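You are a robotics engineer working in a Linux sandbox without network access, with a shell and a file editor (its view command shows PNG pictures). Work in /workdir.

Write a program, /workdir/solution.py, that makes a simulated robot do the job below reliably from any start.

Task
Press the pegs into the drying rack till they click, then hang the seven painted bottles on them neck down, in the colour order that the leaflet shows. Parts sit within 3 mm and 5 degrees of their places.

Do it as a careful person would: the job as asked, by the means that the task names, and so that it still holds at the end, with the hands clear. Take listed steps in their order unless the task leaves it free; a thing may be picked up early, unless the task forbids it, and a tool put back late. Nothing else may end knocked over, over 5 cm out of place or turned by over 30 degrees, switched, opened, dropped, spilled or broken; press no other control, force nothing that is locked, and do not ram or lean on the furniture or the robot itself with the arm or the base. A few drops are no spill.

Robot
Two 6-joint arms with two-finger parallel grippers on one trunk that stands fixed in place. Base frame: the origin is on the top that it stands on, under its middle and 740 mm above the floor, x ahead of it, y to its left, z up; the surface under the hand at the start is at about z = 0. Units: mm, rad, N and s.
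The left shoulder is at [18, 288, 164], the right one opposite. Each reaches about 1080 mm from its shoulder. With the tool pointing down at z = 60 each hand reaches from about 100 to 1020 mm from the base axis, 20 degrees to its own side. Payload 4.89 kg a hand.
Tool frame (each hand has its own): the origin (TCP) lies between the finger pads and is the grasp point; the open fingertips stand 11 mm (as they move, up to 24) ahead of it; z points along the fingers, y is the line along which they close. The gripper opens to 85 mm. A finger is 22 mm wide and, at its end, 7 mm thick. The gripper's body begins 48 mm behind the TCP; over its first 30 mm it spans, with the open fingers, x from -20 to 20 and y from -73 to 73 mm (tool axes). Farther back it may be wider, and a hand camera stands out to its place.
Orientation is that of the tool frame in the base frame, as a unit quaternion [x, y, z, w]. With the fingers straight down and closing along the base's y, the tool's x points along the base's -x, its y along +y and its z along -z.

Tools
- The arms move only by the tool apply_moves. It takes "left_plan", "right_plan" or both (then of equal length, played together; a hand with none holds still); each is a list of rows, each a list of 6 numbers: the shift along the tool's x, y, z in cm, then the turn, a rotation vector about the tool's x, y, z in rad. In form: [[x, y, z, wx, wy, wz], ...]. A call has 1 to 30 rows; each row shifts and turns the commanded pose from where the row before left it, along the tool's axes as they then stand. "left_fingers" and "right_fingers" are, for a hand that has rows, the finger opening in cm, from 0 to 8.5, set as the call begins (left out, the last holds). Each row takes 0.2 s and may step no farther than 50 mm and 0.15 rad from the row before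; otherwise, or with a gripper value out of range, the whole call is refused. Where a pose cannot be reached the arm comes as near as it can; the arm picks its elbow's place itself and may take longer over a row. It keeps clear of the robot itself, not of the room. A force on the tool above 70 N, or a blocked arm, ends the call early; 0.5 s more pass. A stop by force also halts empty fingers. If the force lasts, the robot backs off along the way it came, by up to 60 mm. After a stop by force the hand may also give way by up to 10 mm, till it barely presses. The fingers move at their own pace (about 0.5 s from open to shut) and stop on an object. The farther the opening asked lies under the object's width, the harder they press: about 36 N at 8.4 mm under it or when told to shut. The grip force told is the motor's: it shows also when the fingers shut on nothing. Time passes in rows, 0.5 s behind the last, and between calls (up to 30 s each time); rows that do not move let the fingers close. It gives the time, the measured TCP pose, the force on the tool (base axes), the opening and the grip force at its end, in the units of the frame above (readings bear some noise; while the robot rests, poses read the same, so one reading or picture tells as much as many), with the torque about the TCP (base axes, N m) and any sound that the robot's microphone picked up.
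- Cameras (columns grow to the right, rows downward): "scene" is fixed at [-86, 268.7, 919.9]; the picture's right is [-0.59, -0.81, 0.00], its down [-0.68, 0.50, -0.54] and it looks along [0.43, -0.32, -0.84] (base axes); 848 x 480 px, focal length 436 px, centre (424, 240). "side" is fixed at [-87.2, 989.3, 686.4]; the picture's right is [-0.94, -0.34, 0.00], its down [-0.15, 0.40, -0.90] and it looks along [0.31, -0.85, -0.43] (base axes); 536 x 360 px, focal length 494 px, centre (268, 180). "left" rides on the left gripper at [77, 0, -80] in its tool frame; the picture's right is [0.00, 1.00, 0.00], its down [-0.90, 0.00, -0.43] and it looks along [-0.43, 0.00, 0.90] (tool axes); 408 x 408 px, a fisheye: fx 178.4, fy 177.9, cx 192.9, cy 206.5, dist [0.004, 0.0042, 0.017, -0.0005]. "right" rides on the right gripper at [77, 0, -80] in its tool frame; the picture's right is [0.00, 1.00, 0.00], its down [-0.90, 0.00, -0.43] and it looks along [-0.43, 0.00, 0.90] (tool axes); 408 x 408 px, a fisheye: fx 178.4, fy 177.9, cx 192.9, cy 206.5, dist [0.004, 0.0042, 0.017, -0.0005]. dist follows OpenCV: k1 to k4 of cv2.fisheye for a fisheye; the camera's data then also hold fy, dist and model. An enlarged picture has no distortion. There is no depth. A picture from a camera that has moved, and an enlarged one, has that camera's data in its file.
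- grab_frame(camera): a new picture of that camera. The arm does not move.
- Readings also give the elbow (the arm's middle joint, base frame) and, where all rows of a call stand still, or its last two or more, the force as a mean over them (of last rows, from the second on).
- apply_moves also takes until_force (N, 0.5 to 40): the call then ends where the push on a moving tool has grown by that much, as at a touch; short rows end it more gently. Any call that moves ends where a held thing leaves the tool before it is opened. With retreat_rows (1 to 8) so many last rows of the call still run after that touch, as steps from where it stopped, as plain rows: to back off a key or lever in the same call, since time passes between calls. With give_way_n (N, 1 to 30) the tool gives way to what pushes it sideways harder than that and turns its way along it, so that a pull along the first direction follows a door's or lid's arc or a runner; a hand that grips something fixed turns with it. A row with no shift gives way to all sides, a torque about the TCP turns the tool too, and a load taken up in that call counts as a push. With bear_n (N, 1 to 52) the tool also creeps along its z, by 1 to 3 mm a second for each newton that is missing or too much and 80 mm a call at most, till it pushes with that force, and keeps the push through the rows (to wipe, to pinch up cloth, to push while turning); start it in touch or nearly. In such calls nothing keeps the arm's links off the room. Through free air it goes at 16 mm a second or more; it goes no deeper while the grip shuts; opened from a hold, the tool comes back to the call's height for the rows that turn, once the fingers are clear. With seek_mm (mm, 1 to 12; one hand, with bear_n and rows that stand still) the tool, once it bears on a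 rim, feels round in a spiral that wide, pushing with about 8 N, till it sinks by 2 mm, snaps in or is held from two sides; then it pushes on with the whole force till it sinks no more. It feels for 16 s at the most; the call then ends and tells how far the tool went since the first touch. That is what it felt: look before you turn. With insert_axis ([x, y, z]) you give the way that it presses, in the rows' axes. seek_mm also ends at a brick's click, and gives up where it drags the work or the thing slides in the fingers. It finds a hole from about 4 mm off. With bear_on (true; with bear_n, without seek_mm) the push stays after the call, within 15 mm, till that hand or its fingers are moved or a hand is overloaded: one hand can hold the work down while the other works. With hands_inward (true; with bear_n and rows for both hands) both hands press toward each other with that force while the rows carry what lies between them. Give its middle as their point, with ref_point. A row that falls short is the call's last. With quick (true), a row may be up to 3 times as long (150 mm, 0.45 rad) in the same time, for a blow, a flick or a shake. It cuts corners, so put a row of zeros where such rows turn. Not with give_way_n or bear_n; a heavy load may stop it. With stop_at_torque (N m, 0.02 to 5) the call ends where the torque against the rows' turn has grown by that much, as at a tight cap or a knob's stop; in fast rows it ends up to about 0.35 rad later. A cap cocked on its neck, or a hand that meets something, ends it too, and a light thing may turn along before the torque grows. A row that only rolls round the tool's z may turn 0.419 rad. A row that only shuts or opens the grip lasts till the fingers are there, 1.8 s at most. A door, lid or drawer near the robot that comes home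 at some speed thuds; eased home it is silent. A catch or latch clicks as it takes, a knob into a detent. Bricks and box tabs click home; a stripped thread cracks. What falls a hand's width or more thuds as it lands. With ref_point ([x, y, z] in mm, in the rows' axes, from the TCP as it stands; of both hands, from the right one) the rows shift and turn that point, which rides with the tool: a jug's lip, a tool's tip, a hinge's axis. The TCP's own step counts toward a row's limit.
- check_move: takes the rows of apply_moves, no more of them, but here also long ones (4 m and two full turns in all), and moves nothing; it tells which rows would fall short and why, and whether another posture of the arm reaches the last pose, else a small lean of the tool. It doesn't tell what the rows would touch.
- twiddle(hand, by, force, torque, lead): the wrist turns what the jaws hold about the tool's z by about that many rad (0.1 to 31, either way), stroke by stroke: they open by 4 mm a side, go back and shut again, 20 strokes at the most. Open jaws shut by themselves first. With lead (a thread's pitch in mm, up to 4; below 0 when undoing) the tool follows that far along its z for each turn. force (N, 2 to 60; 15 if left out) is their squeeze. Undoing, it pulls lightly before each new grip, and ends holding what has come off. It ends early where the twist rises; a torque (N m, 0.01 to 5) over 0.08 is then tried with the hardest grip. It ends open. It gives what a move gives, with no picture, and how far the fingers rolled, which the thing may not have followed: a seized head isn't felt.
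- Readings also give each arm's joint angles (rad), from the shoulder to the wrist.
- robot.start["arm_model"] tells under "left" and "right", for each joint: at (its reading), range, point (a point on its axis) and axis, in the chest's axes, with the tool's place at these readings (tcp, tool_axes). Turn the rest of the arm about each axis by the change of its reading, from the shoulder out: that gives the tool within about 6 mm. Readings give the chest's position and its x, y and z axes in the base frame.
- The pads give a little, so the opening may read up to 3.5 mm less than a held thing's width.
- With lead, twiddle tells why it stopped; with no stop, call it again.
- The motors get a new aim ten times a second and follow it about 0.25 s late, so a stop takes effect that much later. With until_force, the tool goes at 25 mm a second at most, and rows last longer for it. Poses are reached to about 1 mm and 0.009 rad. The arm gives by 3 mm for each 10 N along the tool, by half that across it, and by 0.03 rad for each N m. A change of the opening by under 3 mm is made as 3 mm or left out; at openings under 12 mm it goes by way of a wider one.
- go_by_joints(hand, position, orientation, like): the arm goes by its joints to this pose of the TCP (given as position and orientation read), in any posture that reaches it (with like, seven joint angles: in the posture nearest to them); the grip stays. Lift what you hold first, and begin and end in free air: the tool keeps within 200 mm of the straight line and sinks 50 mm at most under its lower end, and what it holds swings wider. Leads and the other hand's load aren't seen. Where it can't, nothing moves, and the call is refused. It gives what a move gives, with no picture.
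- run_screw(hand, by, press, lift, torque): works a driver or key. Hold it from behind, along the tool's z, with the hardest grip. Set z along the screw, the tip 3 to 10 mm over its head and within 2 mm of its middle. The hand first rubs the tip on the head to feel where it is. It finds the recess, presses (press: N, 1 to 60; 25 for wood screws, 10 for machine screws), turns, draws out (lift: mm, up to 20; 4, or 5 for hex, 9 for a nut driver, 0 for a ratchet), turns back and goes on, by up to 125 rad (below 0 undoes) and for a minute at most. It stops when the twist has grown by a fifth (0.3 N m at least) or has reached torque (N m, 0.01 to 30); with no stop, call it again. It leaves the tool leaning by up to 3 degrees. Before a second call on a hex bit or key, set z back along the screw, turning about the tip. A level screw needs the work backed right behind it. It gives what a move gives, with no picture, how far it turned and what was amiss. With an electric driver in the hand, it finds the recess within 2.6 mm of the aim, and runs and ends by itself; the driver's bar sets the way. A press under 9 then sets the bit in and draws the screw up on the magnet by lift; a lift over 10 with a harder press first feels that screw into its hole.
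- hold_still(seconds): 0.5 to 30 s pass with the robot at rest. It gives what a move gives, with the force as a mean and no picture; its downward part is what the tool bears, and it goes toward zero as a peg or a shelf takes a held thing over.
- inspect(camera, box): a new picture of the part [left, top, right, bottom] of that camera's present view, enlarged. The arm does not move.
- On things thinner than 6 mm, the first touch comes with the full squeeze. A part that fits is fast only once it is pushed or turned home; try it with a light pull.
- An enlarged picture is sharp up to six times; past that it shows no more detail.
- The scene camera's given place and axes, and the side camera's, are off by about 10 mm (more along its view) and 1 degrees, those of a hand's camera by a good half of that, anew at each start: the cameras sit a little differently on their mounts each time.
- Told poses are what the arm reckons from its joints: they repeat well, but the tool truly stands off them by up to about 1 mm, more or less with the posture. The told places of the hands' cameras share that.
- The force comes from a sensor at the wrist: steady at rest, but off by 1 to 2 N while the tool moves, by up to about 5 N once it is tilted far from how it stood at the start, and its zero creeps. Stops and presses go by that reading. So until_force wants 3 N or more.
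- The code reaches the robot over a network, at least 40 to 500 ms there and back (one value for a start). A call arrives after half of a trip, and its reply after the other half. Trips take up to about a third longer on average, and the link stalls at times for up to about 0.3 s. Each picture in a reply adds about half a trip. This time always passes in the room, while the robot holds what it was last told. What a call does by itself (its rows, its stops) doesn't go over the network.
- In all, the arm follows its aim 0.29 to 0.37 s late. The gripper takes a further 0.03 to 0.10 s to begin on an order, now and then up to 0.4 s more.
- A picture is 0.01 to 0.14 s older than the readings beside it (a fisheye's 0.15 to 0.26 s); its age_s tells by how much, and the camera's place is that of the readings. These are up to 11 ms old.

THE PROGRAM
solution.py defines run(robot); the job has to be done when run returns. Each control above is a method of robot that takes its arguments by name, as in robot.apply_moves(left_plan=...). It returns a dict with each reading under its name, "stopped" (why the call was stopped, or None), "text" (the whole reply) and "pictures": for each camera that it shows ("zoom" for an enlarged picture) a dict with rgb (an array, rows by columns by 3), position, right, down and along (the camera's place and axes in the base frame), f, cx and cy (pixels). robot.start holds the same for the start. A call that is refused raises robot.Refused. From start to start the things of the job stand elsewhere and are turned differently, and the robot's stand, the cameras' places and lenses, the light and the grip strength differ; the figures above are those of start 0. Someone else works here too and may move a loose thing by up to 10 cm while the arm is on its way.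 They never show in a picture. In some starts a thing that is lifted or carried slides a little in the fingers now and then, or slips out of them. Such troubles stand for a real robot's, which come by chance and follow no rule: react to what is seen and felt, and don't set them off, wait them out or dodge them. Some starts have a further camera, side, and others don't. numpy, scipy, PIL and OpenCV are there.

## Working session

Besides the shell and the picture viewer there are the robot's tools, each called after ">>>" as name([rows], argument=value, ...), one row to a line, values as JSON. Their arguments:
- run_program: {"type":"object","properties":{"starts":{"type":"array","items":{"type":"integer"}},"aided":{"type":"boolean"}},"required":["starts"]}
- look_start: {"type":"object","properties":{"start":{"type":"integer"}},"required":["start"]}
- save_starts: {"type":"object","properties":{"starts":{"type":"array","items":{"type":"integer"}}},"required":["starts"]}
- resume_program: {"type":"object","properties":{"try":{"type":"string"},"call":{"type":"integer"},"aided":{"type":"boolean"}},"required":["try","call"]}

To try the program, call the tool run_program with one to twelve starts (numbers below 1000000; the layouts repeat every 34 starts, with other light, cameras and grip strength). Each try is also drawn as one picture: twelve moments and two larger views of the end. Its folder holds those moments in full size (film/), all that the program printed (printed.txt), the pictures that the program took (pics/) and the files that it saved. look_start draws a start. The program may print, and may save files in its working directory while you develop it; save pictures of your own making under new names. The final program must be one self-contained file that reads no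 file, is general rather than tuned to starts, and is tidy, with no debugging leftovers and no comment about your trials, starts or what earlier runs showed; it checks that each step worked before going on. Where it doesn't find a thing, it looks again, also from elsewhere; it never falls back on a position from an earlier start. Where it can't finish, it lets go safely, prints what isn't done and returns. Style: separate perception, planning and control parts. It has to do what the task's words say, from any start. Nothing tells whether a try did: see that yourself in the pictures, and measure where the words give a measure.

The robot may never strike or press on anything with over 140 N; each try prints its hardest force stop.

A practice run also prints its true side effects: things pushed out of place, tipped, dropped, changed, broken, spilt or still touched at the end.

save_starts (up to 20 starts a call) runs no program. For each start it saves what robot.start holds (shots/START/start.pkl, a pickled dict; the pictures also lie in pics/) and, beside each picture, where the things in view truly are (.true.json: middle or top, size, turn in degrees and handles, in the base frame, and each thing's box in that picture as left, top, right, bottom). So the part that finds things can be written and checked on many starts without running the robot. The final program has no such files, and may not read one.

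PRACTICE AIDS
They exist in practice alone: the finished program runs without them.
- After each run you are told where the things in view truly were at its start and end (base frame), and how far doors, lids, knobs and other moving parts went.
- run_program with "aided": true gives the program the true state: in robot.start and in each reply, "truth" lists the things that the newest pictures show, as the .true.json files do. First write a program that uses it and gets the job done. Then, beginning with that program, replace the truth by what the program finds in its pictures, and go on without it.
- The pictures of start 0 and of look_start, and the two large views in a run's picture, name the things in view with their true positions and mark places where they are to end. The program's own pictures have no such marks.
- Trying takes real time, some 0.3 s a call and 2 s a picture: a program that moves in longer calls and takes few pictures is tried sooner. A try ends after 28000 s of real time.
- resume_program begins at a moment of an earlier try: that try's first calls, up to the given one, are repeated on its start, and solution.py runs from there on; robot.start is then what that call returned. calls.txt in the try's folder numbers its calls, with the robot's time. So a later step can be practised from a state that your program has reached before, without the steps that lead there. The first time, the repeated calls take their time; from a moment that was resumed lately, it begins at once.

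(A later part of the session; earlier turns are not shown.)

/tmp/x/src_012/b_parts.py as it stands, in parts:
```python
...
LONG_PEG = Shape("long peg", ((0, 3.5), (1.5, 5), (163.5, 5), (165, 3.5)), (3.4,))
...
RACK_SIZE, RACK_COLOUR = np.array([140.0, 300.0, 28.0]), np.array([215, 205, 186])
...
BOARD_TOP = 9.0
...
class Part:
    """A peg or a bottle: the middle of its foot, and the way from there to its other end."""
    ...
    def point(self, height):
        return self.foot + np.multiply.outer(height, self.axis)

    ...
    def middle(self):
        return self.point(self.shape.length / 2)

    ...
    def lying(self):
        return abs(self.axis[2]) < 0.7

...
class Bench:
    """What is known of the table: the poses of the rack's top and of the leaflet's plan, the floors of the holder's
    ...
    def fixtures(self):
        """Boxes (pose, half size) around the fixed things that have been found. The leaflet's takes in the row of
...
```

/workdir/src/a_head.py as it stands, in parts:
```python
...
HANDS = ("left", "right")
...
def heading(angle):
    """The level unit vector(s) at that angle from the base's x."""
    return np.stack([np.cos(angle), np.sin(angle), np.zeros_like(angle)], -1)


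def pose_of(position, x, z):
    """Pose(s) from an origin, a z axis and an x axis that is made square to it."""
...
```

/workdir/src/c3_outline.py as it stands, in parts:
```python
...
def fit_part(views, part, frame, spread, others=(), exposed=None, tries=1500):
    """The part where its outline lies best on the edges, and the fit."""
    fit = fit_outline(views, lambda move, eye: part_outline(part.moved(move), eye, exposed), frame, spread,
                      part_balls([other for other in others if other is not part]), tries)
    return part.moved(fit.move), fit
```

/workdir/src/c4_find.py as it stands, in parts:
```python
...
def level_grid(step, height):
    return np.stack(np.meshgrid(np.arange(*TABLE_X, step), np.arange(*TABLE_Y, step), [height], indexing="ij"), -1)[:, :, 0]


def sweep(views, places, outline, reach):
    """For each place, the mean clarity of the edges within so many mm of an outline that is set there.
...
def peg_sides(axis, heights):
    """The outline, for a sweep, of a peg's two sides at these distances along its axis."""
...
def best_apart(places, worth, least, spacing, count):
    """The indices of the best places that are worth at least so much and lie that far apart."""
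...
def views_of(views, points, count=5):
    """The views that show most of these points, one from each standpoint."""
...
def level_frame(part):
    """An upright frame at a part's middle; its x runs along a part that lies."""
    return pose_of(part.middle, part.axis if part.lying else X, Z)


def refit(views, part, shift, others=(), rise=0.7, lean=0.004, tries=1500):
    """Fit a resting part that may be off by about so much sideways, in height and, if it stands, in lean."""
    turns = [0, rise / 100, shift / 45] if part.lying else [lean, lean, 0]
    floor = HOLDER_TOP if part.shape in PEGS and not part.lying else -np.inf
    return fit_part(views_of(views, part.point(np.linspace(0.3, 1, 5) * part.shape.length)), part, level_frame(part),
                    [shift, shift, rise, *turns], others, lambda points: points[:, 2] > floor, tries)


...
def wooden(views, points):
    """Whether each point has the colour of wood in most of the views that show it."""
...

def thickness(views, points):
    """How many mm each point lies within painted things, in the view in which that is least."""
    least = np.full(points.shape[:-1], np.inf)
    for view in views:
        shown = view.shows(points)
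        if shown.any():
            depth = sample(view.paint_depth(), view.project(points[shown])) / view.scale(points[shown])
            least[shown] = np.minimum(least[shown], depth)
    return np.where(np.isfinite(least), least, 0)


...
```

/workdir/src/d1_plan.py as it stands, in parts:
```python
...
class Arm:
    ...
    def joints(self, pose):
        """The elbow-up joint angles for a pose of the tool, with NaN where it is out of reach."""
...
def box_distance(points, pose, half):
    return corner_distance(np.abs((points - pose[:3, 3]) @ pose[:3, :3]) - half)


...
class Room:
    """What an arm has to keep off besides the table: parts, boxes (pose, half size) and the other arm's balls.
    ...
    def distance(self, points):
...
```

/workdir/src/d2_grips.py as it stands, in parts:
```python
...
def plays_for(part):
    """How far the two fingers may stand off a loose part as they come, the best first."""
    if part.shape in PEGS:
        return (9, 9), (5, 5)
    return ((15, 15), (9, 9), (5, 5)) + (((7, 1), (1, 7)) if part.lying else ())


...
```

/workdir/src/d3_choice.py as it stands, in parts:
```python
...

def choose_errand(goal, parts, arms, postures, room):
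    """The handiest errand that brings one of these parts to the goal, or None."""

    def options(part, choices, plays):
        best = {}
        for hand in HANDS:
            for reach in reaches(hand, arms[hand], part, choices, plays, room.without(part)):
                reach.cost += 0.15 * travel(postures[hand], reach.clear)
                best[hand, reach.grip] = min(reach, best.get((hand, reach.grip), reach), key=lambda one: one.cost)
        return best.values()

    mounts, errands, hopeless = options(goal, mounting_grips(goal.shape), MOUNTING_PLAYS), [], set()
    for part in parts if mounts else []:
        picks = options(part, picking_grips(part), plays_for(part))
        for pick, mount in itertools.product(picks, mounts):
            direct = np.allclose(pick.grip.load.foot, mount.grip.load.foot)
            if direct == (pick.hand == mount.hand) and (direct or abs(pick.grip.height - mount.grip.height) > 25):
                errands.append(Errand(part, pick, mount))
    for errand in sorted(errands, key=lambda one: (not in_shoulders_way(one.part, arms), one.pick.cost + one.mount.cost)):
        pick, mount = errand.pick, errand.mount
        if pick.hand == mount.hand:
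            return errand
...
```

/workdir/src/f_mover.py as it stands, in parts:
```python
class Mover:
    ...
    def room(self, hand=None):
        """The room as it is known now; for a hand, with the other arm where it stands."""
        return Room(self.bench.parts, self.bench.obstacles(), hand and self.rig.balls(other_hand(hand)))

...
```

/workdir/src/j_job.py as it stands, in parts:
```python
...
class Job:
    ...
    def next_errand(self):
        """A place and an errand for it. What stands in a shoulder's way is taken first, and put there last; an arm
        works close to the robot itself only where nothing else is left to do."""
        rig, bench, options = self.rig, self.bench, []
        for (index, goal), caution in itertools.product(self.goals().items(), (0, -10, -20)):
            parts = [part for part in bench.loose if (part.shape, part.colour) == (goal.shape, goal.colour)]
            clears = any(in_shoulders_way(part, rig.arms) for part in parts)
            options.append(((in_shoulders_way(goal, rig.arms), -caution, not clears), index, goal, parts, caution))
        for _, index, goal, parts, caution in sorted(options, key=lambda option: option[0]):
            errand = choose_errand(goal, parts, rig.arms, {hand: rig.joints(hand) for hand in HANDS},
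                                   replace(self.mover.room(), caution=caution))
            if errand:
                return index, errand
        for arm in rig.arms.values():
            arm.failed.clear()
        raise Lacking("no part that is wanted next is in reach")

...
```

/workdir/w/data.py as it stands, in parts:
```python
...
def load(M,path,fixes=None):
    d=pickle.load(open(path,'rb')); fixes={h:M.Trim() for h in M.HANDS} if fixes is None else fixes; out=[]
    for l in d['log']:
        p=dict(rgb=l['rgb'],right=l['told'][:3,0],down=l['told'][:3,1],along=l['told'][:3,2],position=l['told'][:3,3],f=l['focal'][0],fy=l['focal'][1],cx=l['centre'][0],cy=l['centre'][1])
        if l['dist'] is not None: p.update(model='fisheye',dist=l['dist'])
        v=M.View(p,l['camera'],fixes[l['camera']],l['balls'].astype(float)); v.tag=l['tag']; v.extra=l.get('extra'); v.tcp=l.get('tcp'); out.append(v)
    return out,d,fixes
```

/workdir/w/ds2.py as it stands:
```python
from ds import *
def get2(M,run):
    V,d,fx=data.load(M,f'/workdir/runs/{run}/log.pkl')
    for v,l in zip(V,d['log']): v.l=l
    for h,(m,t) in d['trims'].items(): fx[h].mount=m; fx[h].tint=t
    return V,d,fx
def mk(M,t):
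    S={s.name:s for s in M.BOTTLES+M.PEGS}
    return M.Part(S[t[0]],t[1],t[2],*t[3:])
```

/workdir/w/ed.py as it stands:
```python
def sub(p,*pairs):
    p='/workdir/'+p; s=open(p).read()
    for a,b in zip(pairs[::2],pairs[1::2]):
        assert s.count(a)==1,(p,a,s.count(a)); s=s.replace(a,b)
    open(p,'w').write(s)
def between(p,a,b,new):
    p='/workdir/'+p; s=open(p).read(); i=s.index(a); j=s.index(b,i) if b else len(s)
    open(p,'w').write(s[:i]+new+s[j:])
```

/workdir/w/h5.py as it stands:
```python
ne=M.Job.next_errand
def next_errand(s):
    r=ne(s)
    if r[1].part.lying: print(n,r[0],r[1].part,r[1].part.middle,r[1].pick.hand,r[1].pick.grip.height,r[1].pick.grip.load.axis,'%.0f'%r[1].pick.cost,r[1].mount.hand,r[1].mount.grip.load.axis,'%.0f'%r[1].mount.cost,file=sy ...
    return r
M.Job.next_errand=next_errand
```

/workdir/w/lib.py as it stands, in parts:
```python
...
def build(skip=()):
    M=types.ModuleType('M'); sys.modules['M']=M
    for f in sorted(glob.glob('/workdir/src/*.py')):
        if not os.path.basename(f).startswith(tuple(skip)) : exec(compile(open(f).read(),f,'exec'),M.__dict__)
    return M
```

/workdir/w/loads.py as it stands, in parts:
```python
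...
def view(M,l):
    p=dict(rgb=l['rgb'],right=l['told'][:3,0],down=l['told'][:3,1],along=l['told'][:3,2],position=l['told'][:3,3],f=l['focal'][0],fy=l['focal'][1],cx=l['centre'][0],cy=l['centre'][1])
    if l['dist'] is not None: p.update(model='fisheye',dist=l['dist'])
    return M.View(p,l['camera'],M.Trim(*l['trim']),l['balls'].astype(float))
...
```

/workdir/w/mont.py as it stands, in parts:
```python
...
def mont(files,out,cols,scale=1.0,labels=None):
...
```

```bash
cd /workdir/w; python - <<'E'
from ed import *
sub('src/j_job.py',"""            errand = choose_errand(goal, parts, rig.arms, {hand: rig.joints(hand) for hand in HANDS},
                                   replace(self.mover.room(), caution=caution))
""","""            errand = choose_errand(goal, parts, rig.arms, {hand: rig.joints(hand) for hand in HANDS}, self.mover.room(), caution)
""")
sub('src/d3_choice.py','''def choose_errand(goal, parts, arms, postures, room):
    """The handiest errand that brings one of these parts to the goal, or None."""

    def options(part, choices, plays):
''','''def choose_errand(goal, parts, arms, postures, room, caution):
    """The handiest errand that brings one of these parts to the goal, or None. The caution holds for picking it up."""

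    def options(part, choices, plays, room):
''',"MOUNTING_PLAYS), [], set()","MOUNTING_PLAYS, room), [], set()","plays_for(part))","plays_for(part), replace(room, caution=caution))")
E
HOOK=h5.py python t9.py 4 2>&1 | cut -c1-200; cat > q10.py <<'E'
from ds2 import *
M=build(); ims=[]; out={}
for run,gs in (('012_start70',(98,122)),('012_start76',(60,84)),('012_start81',(191,215))):
    V,d,fx=get2(M,run)
    for g in gs:
        W=V[g:g+24]; T={(t['name'],tuple(t['centre']),t['yaw'],t['tilt']) for v in W for t in v.l['truth'] or [] if 'peg' in t['name'] and t['tilt']>20}
        out[run,g]=dict(W=[dict(rgb=w.rgb,told=w.told,focal=w.focal,centre=w.centre,dist=w.dist,balls=w.balls,camera=w.camera,trim=(w.trim.mount,w.trim.tint)) for w in W],T=T,rack=d['rack'],plan=d['plan'],slots=d['slots'],parts=W[0].l['parts'])
        if g==gs[0]:
            for t in T:
                v=M.views_of(W,np.array([t[1]]))[0]; ims.append(v.rgb[...,::-1]); print(t)
pickle.dump(out,open('/tmp/x/lying.pkl','wb'))
mont.mont(ims,'a.png',3)
E
python q10.py
```

```text
4 4 white mini bottle [ 138. -310.   20.] left 46.0 [0.98 0.   0.21] 1330 right [0. 0. 1.] 57
4 728 276 23 [5, 5, 3] OK
('long peg', (339.0, 291.0, 99.0), -77.0, 25)
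('long peg', (266.0, 443.0, 33.0), 30.0, 90)
('long peg', (191.0, -124.0, 12.0), -68.0, 95)
('long peg', (400.0, 420.0, 5.0), -171.0, 90)
('long peg', (255.0, 421.0, 32.0), 1.0, 97)
```

View /workdir/w/a.png

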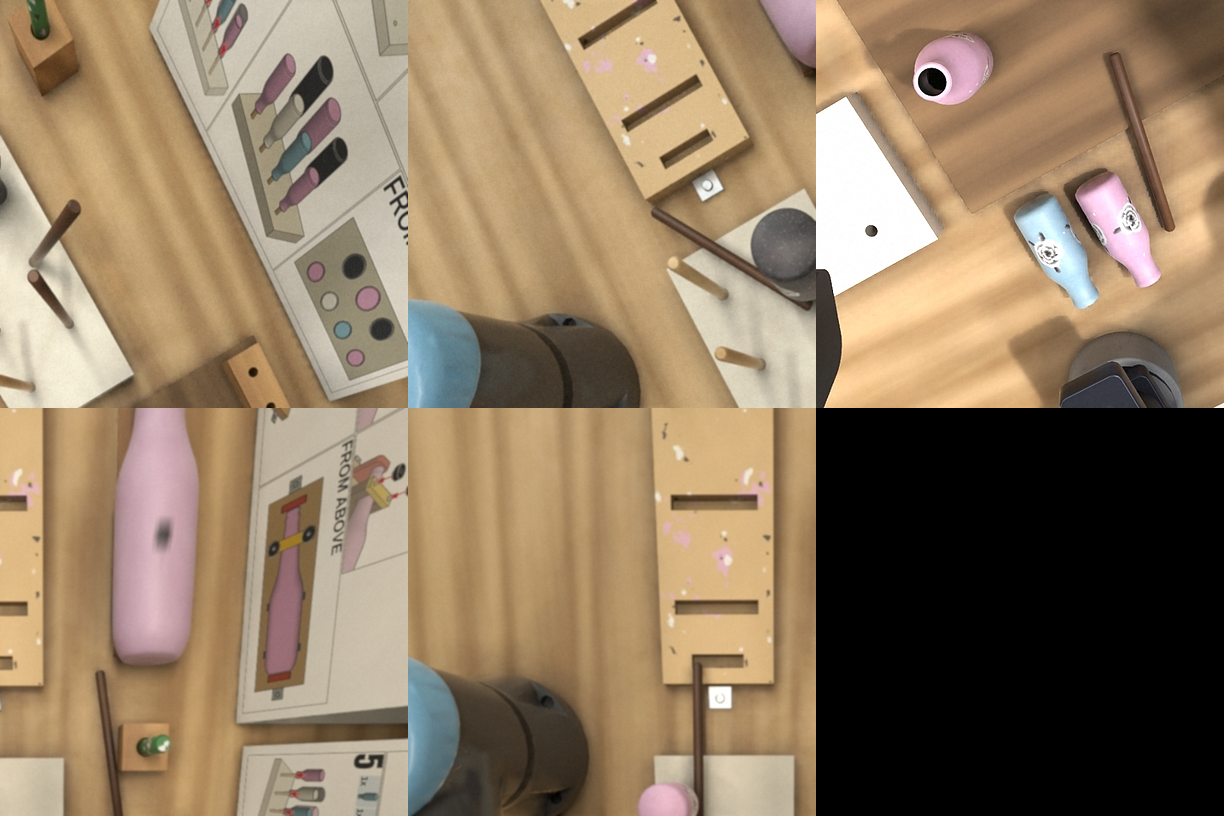

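```bash
cd /workdir/w; python - <<'E'
from ed import *
sub('src/c4_find.py','''def thickness(views, points):''','''def fallen_pegs(views, shapes, rack, room):
    """Pegs of these shapes that lie about on the table, the board or the rack, the clearest first."""
    places = level_grid(4, BOARD_TOP).reshape(-1, 3)
    places[box_distance(places, rack, RACK_SIZE / 2 + [0, 0, 50]) < 0, 2] = RACK_SIZE[2] + LONG_PEG.radius
    places = places[(room.distance(places) > 2) & wooden(views, places)]
    axes = heading(np.arange(18) * np.pi / 18)
    worth = np.array([sweep(views, places, peg_sides(axis, np.arange(-40, 41, 20)), 2) for axis in axes])
    fitted = []
    for i, shape in itertools.product(best_apart(places, worth.max(0), 0.4, 45, 14), shapes):
        axis = axes[worth[:, i].argmax()]
        peg = Part(shape, places[i] - shape.length / 2 * axis, axis)
        near = views_of(views, peg.point(np.linspace(0, shape.length, 5)))
        peg = fit_part(near, peg, level_frame(peg), [25, 2, 6, 0, 0.06, 0.08], room.parts, tries=2500)[0]
        fitted.append(refit(views, peg, 2, room.parts, rise=3, tries=500))
    return clearest([(peg, fit) for peg, fit in fitted if wooden(views, peg.middle[None])[0]], room.parts, 0.55)


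def thickness(views, points):''')
E
cat > q11.py <<'E'
from loads import *
import sys
M=build(); D=pickle.load(open('/tmp/x/lying.pkl','rb'))
cl=M.clearest
def clearest(f,k,l):
    print('   ',[(p.shape.name[0],p.middle.round().tolist(),round(float(x.clarity),2),round(x.seen,1)) for p,x in sorted(f,key=lambda a:-a[1].clarity)[:6]]); return cl(f,k,l)
M.clearest=clearest
for k,d in list(D.items())[int(sys.argv[1])::2]:
    W=[view(M,w) for w in d['W']]; B=M.Bench(d['rack'],d['plan'],d['slots']); t=time.time()
    parts=[mk(M,p) for p in d['parts']]
    feet=[(M.pose_of([60,y,0],M.X,M.Z),np.array([60,60,200])) for y in (420,-420)]
    print(k,d['T']); r=M.fallen_pegs(W,M.PEGS,d['rack'],M.Room(parts,B.fixtures()+feet))
    print('  ->',[(p.shape.name,p.middle,p.axis) for p in r],round(time.time()-t))
E
(python q11.py 0 > /tmp/x/a.txt 2>&1 & python q11.py 1 > /tmp/x/b.txt 2>&1; wait); cat /tmp/x/[ab].txt
```

```text
('012_start70', 98) {('long peg', (266.0, 443.0, 33.0), 30.0, 90), ('long peg', (339.0, 291.0, 99.0), -77.0, 25)}
    [('l', [266.0, 442.0, 33.0], 0.88, 0.8), ('s', [273.0, 431.0, 26.0], 0.88, 1.2), ('s', [273.0, 429.0, 33.0], 0.87, 1.1), ('l', [263.0, 449.0, 18.0], 0.86, 0.8), ('s', [488.0, -769.0, 9.0], 0.64, 1.7), ('l', [488.0, -774.0, 9.0], 0.64, 1.6)]
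  -> [('long peg', array([265.85, 441.88,  32.93]), array([-0.49,  0.87, -0.01])), ('long peg', array([262.71, 449.15,  18.33]), array([-0.49,  0.87, -0.01])), ('short peg', array([ 487.97, -769.44,    8.61]), array([0.01, 1.  , 0.  ])), ('short peg', array([335.24, 640.93,   9.13]), array([0., 1., 0.])), ('long peg', array([ 309.33, -195.57,    2.13]), array([ 1., -0.,  0.])), ('long peg', array([496.09,  -4.59,  10.39]), array([-0.,  1.,  0.])), ('long peg', array([ 455.06, -432.83,    9.35]), array([ 0.,  1., -0.])), ('short peg', array([524.44, 307.49,  10.18]), array([-0.01,  1.  , -0.  ]))] 19
('012_start76', 60) {('long peg', (191.0, -124.0, 12.0), -68.0, 95)}
    [('l', [191.0, -121.0, 8.0], 0.72, 3.9), ('l', [193.0, -122.0, 10.0], 0.72, 3.9), ('l', [336.0, 672.0, 10.0], 0.7, 1.0), ('l', [336.0, 613.0, 10.0], 0.68, 1.0), ('s', [336.0, 626.0, 10.0], 0.67, 1.0), ('s', [179.0, -120.0, 9.0], 0.67, 4.0)]
  -> [('long peg', array([ 190.78, -121.31,    7.89]), array([-0.98,  0.18, -0.06])), ('long peg', array([335.6 , 672.43,   9.98]), array([-0.  ,  1.  ,  0.01])), ('short peg', array([335.38, 506.18,   8.95]), array([0., 1., 0.])), ('long peg', array([ 631.58, -714.29,    5.25]), array([0.02, 1.  , 0.01])), ('long peg', array([ 504.1 , -434.3 ,    0.87]), array([0.02, 1.  , 0.01])), ('short peg', array([548.22, 502.65,   9.51]), array([-0.,  1., -0.])), ('long peg', array([213.69, -48.3 ,   0.63]), array([-0.  ,  1.  , -0.01])), ('long peg', array([ 366.33, -294.15,   -1.11]), array([ 1.,  0., -0.]))] 18
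('012_start81', 191) {('long peg', (400.0, 420.0, 5.0), -171.0, 90), ('long peg', (255.0, 421.0, 32.0), 1.0, 97)}
    [('l', [401.0, 419.0, 8.0], 0.8, 1.3), ('l', [401.0, 419.0, 8.0], 0.8, 1.3), ('s', [403.0, 405.0, 8.0], 0.78, 1.3), ('s', [253.0, 413.0, 7.0], 0.77, 1.6), ('l', [253.0, 428.0, 6.0], 0.76, 1.5), ('l', [256.0, 422.0, 29.0], 0.75, 1.4)]
  -> [('long peg', array([400.89, 419.16,   7.65]), array([-0.15,  0.99, -0.02])), ('short peg', array([252.71, 413.09,   7.04]), array([0.03, 1.  , 0.  ])), ('long peg', array([256.39, 422.15,  29.48]), array([0.03, 1.  , 0.01])), ('long peg', array([336.84, 657.42,   9.45]), array([0., 1., 0.])), ('long peg', array([495.41, -44.3 ,  11.29]), array([0.  , 1.  , 0.01])), ('long peg', array([ 313.12, -244.48,    2.54]), array([ 1., -0.,  0.]))] 20
('012_start70', 122) {('long peg', (266.0, 443.0, 33.0), 30.0, 90), ('long peg', (339.0, 291.0, 99.0), -77.0, 25)}
    [('l', [267.0, 441.0, 31.0], 0.91, 1.7), ('l', [266.0, 441.0, 35.0], 0.91, 1.8), ('l', [266.0, 441.0, 35.0], 0.9, 1.7), ('s', [259.0, 455.0, 31.0], 0.87, 1.7), ('s', [259.0, 454.0, 34.0], 0.86, 1.7), ('s', [273.0, 429.0, 35.0], 0.86, 1.7)]
  -> [('long peg', array([266.66, 441.07,  31.03]), array([-0.5 ,  0.87,  0.05])), ('short peg', array([248.66, 607.74,   9.22]), array([ 1., -0.,  0.])), ('short peg', array([215.59, -13.69,   7.26]), array([-0.,  1., -0.])), ('long peg', array([ 295.88, -195.6 ,    2.47]), array([ 1., -0.,  0.])), ('long peg', array([ 503.48, -121.23,    8.25]), array([-0.,  1.,  0.])), ('long peg', array([524.09, 346.49,   8.93]), array([-0.01,  1.  , -0.  ]))] 19
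('012_start76', 84) {('long peg', (191.0, -124.0, 12.0), -68.0, 95)}
    [('l', [233.0, 599.0, 12.0], 0.74, 0.9), ('s', [248.0, 598.0, 12.0], 0.73, 1.0), ('l', [193.0, -122.0, 10.0], 0.68, 3.0), ('l', [193.0, -122.0, 10.0], 0.68, 3.0), ('s', [178.0, -120.0, 9.0], 0.67, 3.0), ('s', [178.0, -120.0, 10.0], 0.67, 3.0)]
  -> [('long peg', array([233.43, 598.69,  11.91]), array([ 1.  , -0.02,  0.04])), ('long peg', array([ 192.59, -122.38,    9.63]), array([-0.99,  0.17, -0.02])), ('long peg', array([336.76, 642.11,   8.44]), array([-0.,  1., -0.])), ('short peg', array([523.34, 200.4 ,   9.3 ]), array([0.04, 1.  , 0.01])), ('long peg', array([ 452.34, -546.92,    5.85]), array([ 0.  ,  1.  , -0.01])), ('long peg', array([ 500.84, -423.  ,    6.22]), array([0.  , 1.  , 0.02])), ('short peg', array([214.54, -32.72,  10.16]), array([ 0.01,  1.  , -0.  ])), ('short peg', array([399.44, 544.27,   5.29]), array([-0.03,  1.  , -0.  ]))] 20
('012_start81', 215) {('long peg', (400.0, 420.0, 5.0), -171.0, 90), ('long peg', (255.0, 421.0, 32.0), 1.0, 97)}
    [('l', [401.0, 420.0, 5.0], 0.82, 2.0), ('l', [401.0, 420.0, 4.0], 0.81, 2.0), ('s', [398.0, 434.0, 6.0], 0.74, 2.0), ('s', [403.0, 405.0, 6.0], 0.74, 2.0), ('s', [257.0, 448.0, 9.0], 0.73, 1.5), ('l', [216.0, 2.0, 9.0], 0.67, 2.5)]
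  -> [('long peg', array([400.89, 419.99,   4.75]), array([-0.15,  0.99, -0.01])), ('short peg', array([256.57, 447.72,   8.82]), array([0., 1., 0.])), ('long peg', array([216.43,   2.22,   8.68]), array([0.  , 1.  , 0.01])), ('long peg', array([ 453.42, -508.55,    5.48]), array([ 0.01,  1.  , -0.  ])), ('long peg', array([491.41, 600.1 ,   7.57]), array([ 0.01,  1.  , -0.01])), ('long peg', array([ 278.49, -244.32,    0.86]), array([ 1., -0.,  0.])), ('long peg', array([502.95, -58.39,  12.82]), array([0., 1., 0.])), ('short peg', array([303.91, 648.08,  12.14]), array([ 1., -0.,  0.]))] 19
```

```bash
cd /workdir; wc -l src/*; cat w/mk.sh; cat w/dev.py
```

```text
    86 src/a_head.py
   142 src/b_parts.py
   110 src/c1_view.py
    87 src/c2_rack.py
   195 src/c3_outline.py
   271 src/c4_find.py
   343 src/d1_plan.py
   220 src/d2_grips.py
    41 src/d3_choice.py
   196 src/e_control.py
   120 src/f_mover.py
   184 src/g_scout.py
   173 src/h_handler.py
   152 src/j_job.py
  2320 total
#!/bin/sh
cd /workdir; cat src/*.py "$@" > solution.py


# ---- development logging ----
import pickle,contextlib,traceback,sys,time
_run=run
def run(robot):
    LOG=[]; J=[]; np.set_printoptions(suppress=True,precision=1,linewidth=250)
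    def T(): return round(J[0].rig.state['time'])
    ji=Job.__init__
    def init(s,r): ji(s,r); J.append(s)
    Job.__init__=init
    vo=Rig.view_of
    def view_of(s,pic,cam):
        v=vo(s,pic,cam); f=sys._getframe(); names=[]
        while f: names.append(f.f_code.co_name); f=f.f_back
        tag=[n for n in names if n in('overview','trim_cameras','read_leaflet','second_look','confirm','measure_load','sight_place','look_at_rack')]
        tag={'overview':'tile','trim_cameras':'cal','measure_load':'load'}.get(tag[0],tag[0]) if tag else ''
        LOG.append(dict(tag=tag,camera=cam,rgb=v.rgb,told=v.told,focal=v.focal,centre=v.centre,dist=v.dist,balls=v.balls.astype(np.float32),tcp=s.pose(cam),tcps={h:s.pose(h) for h in HANDS},time=s.state['time'],gap=s.gap(cam),
            held={h:(p.shape.name,p.foot,p.axis) for h in HANDS if s.load[h] is not None for p in [s.held(h)]},
            parts=[(p.shape.name,p.foot,p.axis,p.colour) for p in J[0].bench.parts],truth=s.last_truth))
        return v
    Rig.view_of=view_of; Rig.last_truth=None
    class R:
        def __getattr__(s,k):
            f=getattr(robot,k)
            if k not in('inspect','grab_frame'): return f
            def g(**a):
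                r=f(**a); Rig.last_truth=r.get('truth'); return r
            return g
    def near(p):
        ts=[t for t in Rig.last_truth or [] if t['name']==p.shape.name]
        if not ts: return ''
        t=min(ts,key=lambda t:norm(t['centre']-p.middle)); return f" err {p.middle-t['centre']} tilt {np.degrees(angle_between(p.axis,Z)):.1f}/{t['tilt']}"
    def wrap(owner,name,say):
        f=owner[name] if isinstance(owner,dict) else getattr(owner,name)
        def g(*a,**k):
            r=f(*a,**k); m=say(r,*a,**k)
            if m: print(T(),name,m)
            return r
        owner.__setitem__(name,g) if isinstance(owner,dict) else setattr(owner,name,g)
    G=globals(); last={}
    wrap(G,'refit',lambda r,*a,**k:last.update(fit=r[1]))
    wrap(G,'fit_outline',lambda r,*a,**k:last.update(out=r))
    cs=lambda f:f'c{f.clarity:.2f}/{f.seen:.1f}'
    wrap(G,'calibrate',lambda r,*a:f'{r[0][:3,3]} {np.degrees(np.arctan2(r[0][1,0],r[0][0,0])):.2f} {r[1]}')
    wrap(G,'fit_load',lambda r,V,p,t:f'{len(V)} {cs(r[1])} foot {(r[0].foot-p.foot)@t[:3,:3]} end {(r[0].end-p.end)@t[:3,:3]}'+near(r[0]))
    wrap(Scout,'search',lambda r,s,*a:f'{s.bench.order} missing {[(k[0].name,k[1]) for k in s.bench.missing()]} '+str([(str(p),p.middle.round().tolist(),'L'*int(p.lying)) for p in s.bench.loose if p.shape in BOTTLES or p.lying]))
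    wrap(Scout,'confirm',lambda r,s,h,p:f'{cs(last["fit"])} {r.middle-p.middle}'+near(r))
    wrap(Scout,'sight_place',lambda r,s,h,i:f'{cs(last["out"])} {r@s.rig.pose(h)[:3,:3]}')
    wrap(Scout,'hanging_at',lambda r,s,V,i:f'{i} {cs(last["fit"])} '+(f'{r} {r.middle-s.bench.hung_bottle(i).middle}'+near(r) if r else 'none'))
    wrap(Job,'next_errand',lambda r,s:f'==== {r[0]} {r[1].part} {r[1].part.middle.round()} {r[1].pick.hand} {r[1].pick.grip.height:.0f} {r[1].pick.grip.load.axis} > {r[1].mount.hand} {r[1].mount.grip.load.axis}')
    wrap(Rig,'feel',lambda r,s,h,g,f,**k:f'short {(g[:3,3]-s.pose(h)[:3,3])@g[:3,:3]} F {s.force(h)}' if r else '')
    wrap(Rig,'press',lambda r,s,h,*a:f'{r} z {s.pose(h)[2,3]-24:.1f} F {s.force(h)}')
    with open('out.txt','w',buffering=1) as f, contextlib.redirect_stdout(f):
        try: _run(R())
        except Exception: traceback.print_exc(file=f)
        print('END',T())
    B=J[0].bench
    pickle.dump(dict(log=LOG,rack=B.rack,plan=B.plan,slots=B.slots,order=B.order,trims={h:(t.mount,t.tint) for h,t in J[0].rig.trims.items()}),open('log.pkl','wb'))
    print('\n'.join(l[:160] for l in open('out.txt').read().split('\n') if l and not l[0].isdigit())[-900:])
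```

```bash
cd /workdir; cat src/a_head.py src/b_parts.py src/c1_view.py src/c2_rack.py
```

```text
"""Press the pegs into the drying rack and hang the painted bottles on them, neck down.

Units are mm, rad, N and s. A pose is a 4 x 4 matrix in the base frame.
"""
import itertools
from collections import Counter
from dataclasses import dataclass, field, replace
from functools import cached_property

import cv2
import numpy as np
from scipy import ndimage, optimize
from scipy.spatial.transform import Rotation

X, Y, Z = np.eye(3)
HANDS = ("left", "right")


class Trouble(Exception):
    """A step did not work out. The weight tells how much that counts against going on."""

    weight = 3


def unit(v):
    v = np.asarray(v, float)
    return v / np.maximum(np.linalg.norm(v, axis=-1, keepdims=True), 1e-12)


def dot(a, b):
    return np.sum(np.multiply(a, b), axis=-1)


def norm(v):
    return np.linalg.norm(v, axis=-1)


def heading(angle):
    """The level unit vector(s) at that angle from the base's x."""
    return np.stack([np.cos(angle), np.sin(angle), np.zeros_like(angle)], -1)


def pose_of(position, x, z):
    """Pose(s) from an origin, a z axis and an x axis that is made square to it."""
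    position, x, z = np.broadcast_arrays(np.asarray(position, float), x, unit(z))
    x = unit(x - dot(x, z)[..., None] * z)
    pose = np.zeros(z.shape[:-1] + (4, 4))
    pose[..., :3, :] = np.stack([x, np.cross(z, x), z, position], -1)
    pose[..., 3, 3] = 1
    return pose


def pose_from_vector(vector):
    """Pose(s) from six numbers: a shift and a rotation vector."""
    vector = np.asarray(vector, float)
    pose = np.zeros(vector.shape[:-1] + (4, 4))
    pose[..., :3, :3] = Rotation.from_rotvec(vector[..., 3:]).as_matrix()
    pose[..., :3, 3], pose[..., 3, 3] = vector[..., :3], 1
    return pose


def step_between(start, end):
    """Shift and rotation vector that lead from one pose to the other, in the first one's axes."""
    step = np.linalg.inv(start) @ end
    return np.r_[step[:3, 3], Rotation.from_matrix(step[:3, :3]).as_rotvec()]


def shifted(pose, shift):
    pose = np.array(pose)
    pose[..., :3, 3] += shift
    return pose


def place(pose, points):
    return np.asarray(points) @ pose[:3, :3].T + pose[:3, 3]


def across(axis):
    """Two unit vectors square to the axis and to each other; the first one is level."""
    first = X if abs(axis[2]) > 0.999 else np.cross(Z, axis)
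    first = unit(first - dot(first, axis) * axis)
    return first, np.cross(axis, first)


def angle_between(a, b):
    return np.arccos(np.clip(dot(unit(a), unit(b)), -1, 1))


# ======================================================================================
# The things of the job
# ======================================================================================

@dataclass(frozen=True)
class Shape:
    """A body of revolution, given as (height, radius) from its foot up, and the radii of the circles on its top."""

    name: str
    profile: tuple
    rims: tuple

    @property
    def length(self):
        return self.profile[-1][0]

    @property
    def radius(self):
        return max(radius for _, radius in self.profile)

    def radius_at(self, height):
        return np.interp(height, *zip(*self.profile))


CORDIAL = Shape("cordial bottle", ((0, 21), (1, 23), (4, 24), (72, 24), (78, 23.4), (84, 21.2), (90, 18), (96, 15),
                                   (102, 12.6), (108, 11.5), (124, 11.5), (126, 12), (129, 12), (130, 11.2)), (9, 12))
MINI = Shape("mini bottle", ((0, 17), (1, 19), (4, 20), (53, 20), (58, 19.5), (63, 18), (68, 15.6), (73, 13.2),
                             (78, 11.8), (82, 11.5), (94, 11.5), (96, 12), (99, 12), (100, 11.2)), (9, 12))
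LONG_PEG = Shape("long peg", ((0, 3.5), (1.5, 5), (163.5, 5), (165, 3.5)), (3.4,))
SHORT_PEG = Shape("short peg", ((0, 3.5), (1.5, 5), (133.5, 5), (135, 3.5)), (3.4,))
BOTTLES = (CORDIAL, MINI)
PEGS = (LONG_PEG, SHORT_PEG)

RACK_SIZE, RACK_COLOUR = np.array([140.0, 300.0, 28.0]), np.array([215, 205, 186])
HOLE_RADIUS, HOLE_DEPTH = 5.5, 20.0
# The places in the rack's frame (x toward the row of three), each row from the left, with what belongs there.
HOLES = np.array([[36, y, 0] for y in (70, 0, -70)] + [[-36, y, 0] for y in (105, 35, -35, -105)], float)
PEG_FOR = (LONG_PEG,) * 3 + (SHORT_PEG,) * 4
BOTTLE_FOR = (CORDIAL,) * 3 + (MINI,) * 4
BASE_THICKNESS = 4.0
BOARD_TOP = 9.0
HOLDER_TOP, HOLDER_FLOOR, HOLDER_WIDTH, HOLDER_PITCH = 44.0, 12.0, 32.0, 42.0
# The leaflet leans back. Its plan of the rack, drawn to a scale, lies so far up it and to the right of its middle.
LEAFLET_LEAN, LEAFLET_SIZE = 0.54, np.array([310.0, 420.0])
PLAN_SCALE, PLAN_UP, PLAN_RIGHT = 0.465, 64.5, 126.0


@dataclass(eq=False)
class Part:
    """A peg or a bottle: the middle of its foot, and the way from there to its other end."""

    shape: Shape
    foot: np.ndarray
    axis: np.ndarray
    colour: str = ""

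    def point(self, height):
        return self.foot + np.multiply.outer(height, self.axis)

    @property
    def middle(self):
        return self.point(self.shape.length / 2)

    @property
    def end(self):
        return self.point(self.shape.length)

    @property
    def lying(self):
        return abs(self.axis[2]) < 0.7

    def moved(self, pose):
        return replace(self, foot=place(pose, self.foot), axis=pose[:3, :3] @ self.axis)

    def reversed(self):
        return replace(self, foot=self.end, axis=-self.axis)

    def __str__(self):
        return f"{self.colour} {self.shape.name}".strip()


@dataclass
class Bench:
    """What is known of the table: the poses of the rack's top and of the leaflet's plan, the floors of the holder's
    slots, the colour for each place of the rack, the loose parts, by place the pegs and bottles that are in the rack,
    and where a peg has clicked."""

    rack: np.ndarray = None
    plan: np.ndarray = None
    slots: np.ndarray = None
    order: list = None
    loose: list = field(default_factory=list)
    pegs: dict = field(default_factory=dict)
    bottles: dict = field(default_factory=dict)
    clicked: set = field(default_factory=set)

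    @property
    def parts(self):
        return [*self.loose, *self.pegs.values(), *self.bottles.values()]

    def hole(self, index):
        return place(self.rack, HOLES[index])

    def seated_peg(self, index):
        return Part(PEG_FOR[index], self.hole(index) - HOLE_DEPTH * Z, Z)

    def hung_bottle(self, index):
        peg = self.pegs.get(index) or self.seated_peg(index)
        return Part(BOTTLE_FOR[index], peg.end + BASE_THICKNESS * peg.axis, -peg.axis, self.order[index])

    def wanted(self):
        """How many parts of each shape and colour the rack still lacks."""
        return Counter([(shape, "") for index, shape in enumerate(PEG_FOR) if index not in self.pegs]
                       + [(shape, self.order[index]) for index, shape in enumerate(BOTTLE_FOR) if index not in self.bottles])

    def missing(self):
        """Those of the wanted parts that have not been found."""
        return self.wanted() - Counter((part.shape, part.colour) for part in self.loose)

    def fixtures(self):
        """Boxes (pose, half size) around the fixed things that have been found. The leaflet's takes in the row of
        leaflets to its left, and the wall stands behind them."""
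        boxes = []
        if self.rack is not None:
            boxes.append((shifted(self.rack, -RACK_SIZE[2] / 2 * Z), RACK_SIZE / 2))
        if self.slots is not None:
            along = self.slots[-1] - self.slots[0]
            boxes.append((pose_of(self.slots.mean(0) * [1, 1, 0] + HOLDER_TOP / 2 * Z, along, Z),
                          np.array([norm(along) / 2 + 24, HOLDER_WIDTH / 2, HOLDER_TOP / 2])))
        if self.plan is not None:
            half = np.r_[LEAFLET_SIZE / 2 + [0, 600], 60]
            boxes.append((self.plan @ pose_from_vector([half[0] - PLAN_UP, PLAN_RIGHT + 600, -60, 0, 0, 0]), half))
            boxes.append((pose_of(self.plan[:3, 3] + 660 * X, X, Z), np.array([500, 3000, 3000])))
        return boxes

    def obstacles(self):
        """The fixtures; till the leaflet is found, also all the room that things on the table and the wall may take."""
        unknown = [(pose_of(x * X, X, Z), np.array([depth, 3000, height]))
                   for x, depth, height in ((510, 250, 180), (640, 150, 270), (1170, 500, 3000))]
        return self.fixtures() + (unknown if self.plan is None else [])


# ======================================================================================
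# Perception: pictures and their geometry
# ======================================================================================

NO_BALLS = np.zeros((0, 4))


@dataclass
class Trim:
    """What is found out about a camera: how it truly sits on its mount, and its tint as logarithms of red, green, blue."""

    mount: np.ndarray = field(default_factory=lambda: np.eye(4))
    tint: np.ndarray = field(default_factory=lambda: np.zeros(3))


class View:
    """A picture with its camera's geometry, and balls that stand for the robot as it was at that time."""

    def __init__(self, picture, camera, trim, balls):
        self.camera, self.trim, self.balls = camera, trim, balls
        self.rgb = np.asarray(picture["rgb"])
        self.told = np.eye(4)
        self.told[:3] = np.array([picture[key] for key in ("right", "down", "along", "position")]).T
        self.told[:3, :3] = Rotation.from_matrix(self.told[:3, :3]).as_matrix()
        self.focal = np.array([picture["f"], picture.get("fy", picture["f"])], float)
        self.centre = np.array([picture["cx"], picture["cy"]], float)
        self.dist = np.array(picture["dist"], float) if picture.get("model") == "fisheye" else None
        self.size = np.array(self.rgb.shape[1::-1])

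    @property
    def pose(self):
        return self.told @ self.trim.mount

    @property
    def eye(self):
        return self.pose[:3, 3]

    @cached_property
    def edges(self):
        return Edges(self.rgb)

    def paint_depth(self):
        """How many pixels each pixel lies within what is neither wood nor the green mat; below 0 outside."""
        red, green, blue = np.moveaxis(self.tones(cv2.blur(self.rgb, (3, 3))), -1, 0)
        paint = ((blue - red > -0.28) & (red + blue - 2 * green > -0.28)).astype(np.uint8)
        for step, width in ((cv2.MORPH_OPEN, 3), (cv2.MORPH_CLOSE, 7)):
            paint = cv2.morphologyEx(paint, step, cv2.getStructuringElement(cv2.MORPH_ELLIPSE, (width, width)))
        gaps = ndimage.label(1 - paint)[0]
        paint[np.bincount(gaps.ravel())[gaps] < 600] = 1
        return np.clip(cv2.distanceTransform(paint, cv2.DIST_L2, 5) - cv2.distanceTransform(1 - paint, cv2.DIST_L2, 5), -500, 500)

    def tones(self, rgb):
        return np.log(rgb + 10.0) - self.trim.tint

    def bent(self, angle):
        return angle * np.polyval(np.r_[self.dist[::-1], 1], angle ** 2)

    def project(self, points, pose=None):
        pose = self.pose if pose is None else pose
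        local = (np.asarray(points) - pose[:3, 3]) @ pose[:3, :3]
        if self.dist is None:
            return self.centre + self.focal * local[..., :2] / np.maximum(local[..., 2:], 1e-3)
        aside = np.maximum(norm(local[..., :2]), 1e-9)
        return self.centre + self.focal * local[..., :2] * (self.bent(np.arctan2(aside, local[..., 2])) / aside)[..., None]

    def rays(self, pixels):
        flat = (np.asarray(pixels, float) - self.centre) / self.focal
        if self.dist is not None:
            aside, angles = np.maximum(norm(flat), 1e-9), np.linspace(0, 1.5, 300)
            flat = flat * (np.tan(np.interp(aside, self.bent(angles), angles)) / aside)[..., None]
        return unit(np.concatenate([flat, np.ones_like(flat[..., :1])], -1)) @ self.pose[:3, :3].T

    def on_level(self, pixels, height):
        """Where the rays through these pixels meet the level plane at that height."""
        rays = self.rays(pixels)
        return self.eye + rays * ((height - self.eye[2]) / np.minimum(rays[..., 2:], -1e-3))

    def scale(self, point):
        """Pixels per mm at that point."""
        return self.focal[0] / norm(np.asarray(point) - self.eye)

    def holds(self, pixels, border=2):
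        inside = ((pixels >= border) & (pixels <= self.size - 1 - border)).all(-1)
        return inside if self.dist is None else inside & (norm(pixels - self.centre) < 0.49 * self.size[0])

    def shows(self, points, screens=NO_BALLS):
        """Whether each point is in the picture, with neither the robot nor one of these balls in front of it."""
        shown = np.array(self.holds(self.project(points)))
        shown[shown] = ~hidden(self.eye, np.asarray(points)[shown], np.r_[self.balls, screens])
        return shown


def sample(image, pixels):
    """The image's values at an array of pixel positions."""
    flat = np.asarray(pixels, np.float32).reshape(-1, 2)
    padded = np.zeros(((len(flat) // 1024 + 1) * 1024, 2), np.float32)
    padded[:len(flat)] = np.clip(flat, -1, 1e4)
    values = cv2.remap(image, padded.reshape(-1, 1024, 2), None, cv2.INTER_LINEAR, borderMode=cv2.BORDER_REPLICATE)
    return values.reshape((-1,) + image.shape[2:])[:len(flat)].reshape(np.shape(pixels)[:-1] + image.shape[2:])


def hidden(eye, points, balls):
    """Whether one of the balls (x, y, z, radius) lies on the line from the eye to each point."""
    lines, offsets = np.asarray(points) - eye, balls[:, :3] - eye
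    keep = norm(offsets) > balls[:, 3] + 12
    offsets, radius = offsets[keep], balls[keep, 3]
    along = unit(lines) @ offsets.T
    return ((along > 0) & (along < norm(lines)[..., None]) & (dot(offsets, offsets) - along ** 2 < radius ** 2)).any(-1)


# ======================================================================================
# Perception: the rack's holes, and the hand cameras' mounts
# ======================================================================================

def hole_spots(view):
    """Pixel middles of the dark round spots that would have a hole's size on the rack's top."""
    grey = cv2.GaussianBlur(view.rgb.astype(np.float32).mean(2), (0, 0), 0.7)
    width = int(np.clip(4.5 * HOLE_RADIUS * view.scale(view.on_level(view.centre, RACK_SIZE[2])), 7, 90)) | 1
    ground = cv2.morphologyEx(grey, cv2.MORPH_CLOSE, np.ones((width, width)))
    labels, _ = ndimage.label(ndimage.binary_fill_holes(grey < 0.68 * ground))
    spots = []
    for label, box in enumerate(ndimage.find_objects(labels), 1):
        pixels = np.argwhere(labels[box] == label)[:, ::-1] + [box[1].start, box[0].start]
        if len(pixels) > 10 and view.holds(pixels).all():
            points = view.on_level(pixels, RACK_SIZE[2])[:, :2]
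            low, high = 2 * np.sqrt(np.abs(np.linalg.eigvalsh(np.cov(points.T)))) / HOLE_RADIUS
            if low > 0.7 and high < min(1.35, 1.35 * low):
                spots.append(view.project(np.r_[points.mean(0), RACK_SIZE[2]]))
    return np.reshape(spots, (-1, 2))


def match_pattern(points, pattern, scales, tolerance):
    """Lay a pattern on as many of the points as can be; all are complex numbers. Returns how many of its points are
    met, its origin and its turn."""
    best = (0, 0.0, 0j, 0.0)
    one, two = np.nonzero(~np.eye(len(points), dtype=bool))
    for a, b in itertools.combinations(pattern, 2):
        factor = (points[two] - points[one]) / (b - a)
        keep = (np.abs(factor) > scales[0]) & (np.abs(factor) < scales[1])
        factor, origin = factor[keep], (points[one] - factor * a)[keep]
        if keep.any():
            misses = np.abs((origin[:, None] + factor[:, None] * pattern)[..., None] - points).min(-1)
            count, spread = (misses < tolerance).sum(1), np.minimum(misses, tolerance).sum(1)
            k = np.lexsort((spread, -count))[0]
            best = max(best, (count[k], -spread[k], origin[k], np.angle(factor[k])), key=lambda match: match[:2])
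    return best[0], best[2], best[3]


def find_rack(views):
    """The rough pose of the empty rack's top, or None."""
    points = np.concatenate([view.on_level(hole_spots(view), RACK_SIZE[2]) for view in views])
    count, origin, turn = match_pattern(points[:, :2] @ [1, 1j], HOLES[:, :2] @ [1, 1j], (0.93, 1.07), 5.0)
    return pose_of([origin.real, origin.imag, RACK_SIZE[2]], heading(turn), Z) if count == len(HOLES) else None


def match_holes(view, spots, rack, tolerance):
    """The holes that have a spot within so many mm of them: their numbers, and the spots."""
    misses = norm(place(rack, HOLES)[:, None] - view.on_level(spots, rack[2, 3]))
    found = np.flatnonzero((misses < tolerance).any(1))
    return found, spots[misses[found].argmin(1)] if len(found) else spots[:0]


def calibrate(views, rack, trims):
    """Fit the rack's pose and the cameras' mounts to the holes in these views; the arm may stand a little off its
    told place in each. The trims are set. Returns the rack's pose and, by camera, how many views agree with it."""
    spots, start = [hole_spots(view) for view in views], rack
    spread = np.r_[50, 50, 0.7, 0.3, np.tile([5, 5, 10, 0.008, 0.008, 0.008], 2), np.full(3 * len(views), 0.7)]

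    def unpack(vector):
        trims["left"].mount, trims["right"].mount = pose_from_vector(vector[4:16].reshape(2, 6))
        return start @ pose_from_vector(np.r_[vector[:3], 0, 0, vector[3]])

    def misses(vector):
        holes = place(unpack(vector), HOLES)
        return [(view.project(holes[found] + off) - pixels) / view.scale(holes[found])[:, None]
                for view, (found, pixels), off in zip(views, matches, vector[16:].reshape(-1, 3))]

    vector = np.zeros(len(spread))
    for tolerance in (22, 6, 4):
        matches = [match_holes(view, seen, unpack(vector), tolerance) for view, seen in zip(views, spots)]
        vector = optimize.least_squares(lambda v: np.r_[np.concatenate(misses(v)).ravel() / 0.2, v / spread], vector,
                                        loss="soft_l1", f_scale=2.0, x_scale=spread).x
    agreeing = [view.camera for view, miss, off in zip(views, misses(vector), vector[16:].reshape(-1, 3))
                if (norm(miss) < 1).sum() >= 4 and norm(off) < 3.5]
    return unpack(vector), {hand: agreeing.count(hand) for hand in HANDS}


def rack_tint(views, rack):
    """A camera's tint, from how the rack's cream top looks in its views."""
    points = place(rack, np.array(list(itertools.product((-55, 0, 55), range(-125, 126, 10), [0]))))
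    rgb = np.concatenate([sample(view.rgb, view.project(points[view.shows(points)])) for view in views])
    tones = np.log(rgb + 10.0) - np.log(RACK_COLOUR + 10.0)
    unclipped = tones[rgb.max(1) < 250]
    cast = np.median(unclipped - unclipped.mean(1, keepdims=True), 0) if len(unclipped) > 20 else np.zeros(3)
    return cast + np.median(tones.mean(1))
```

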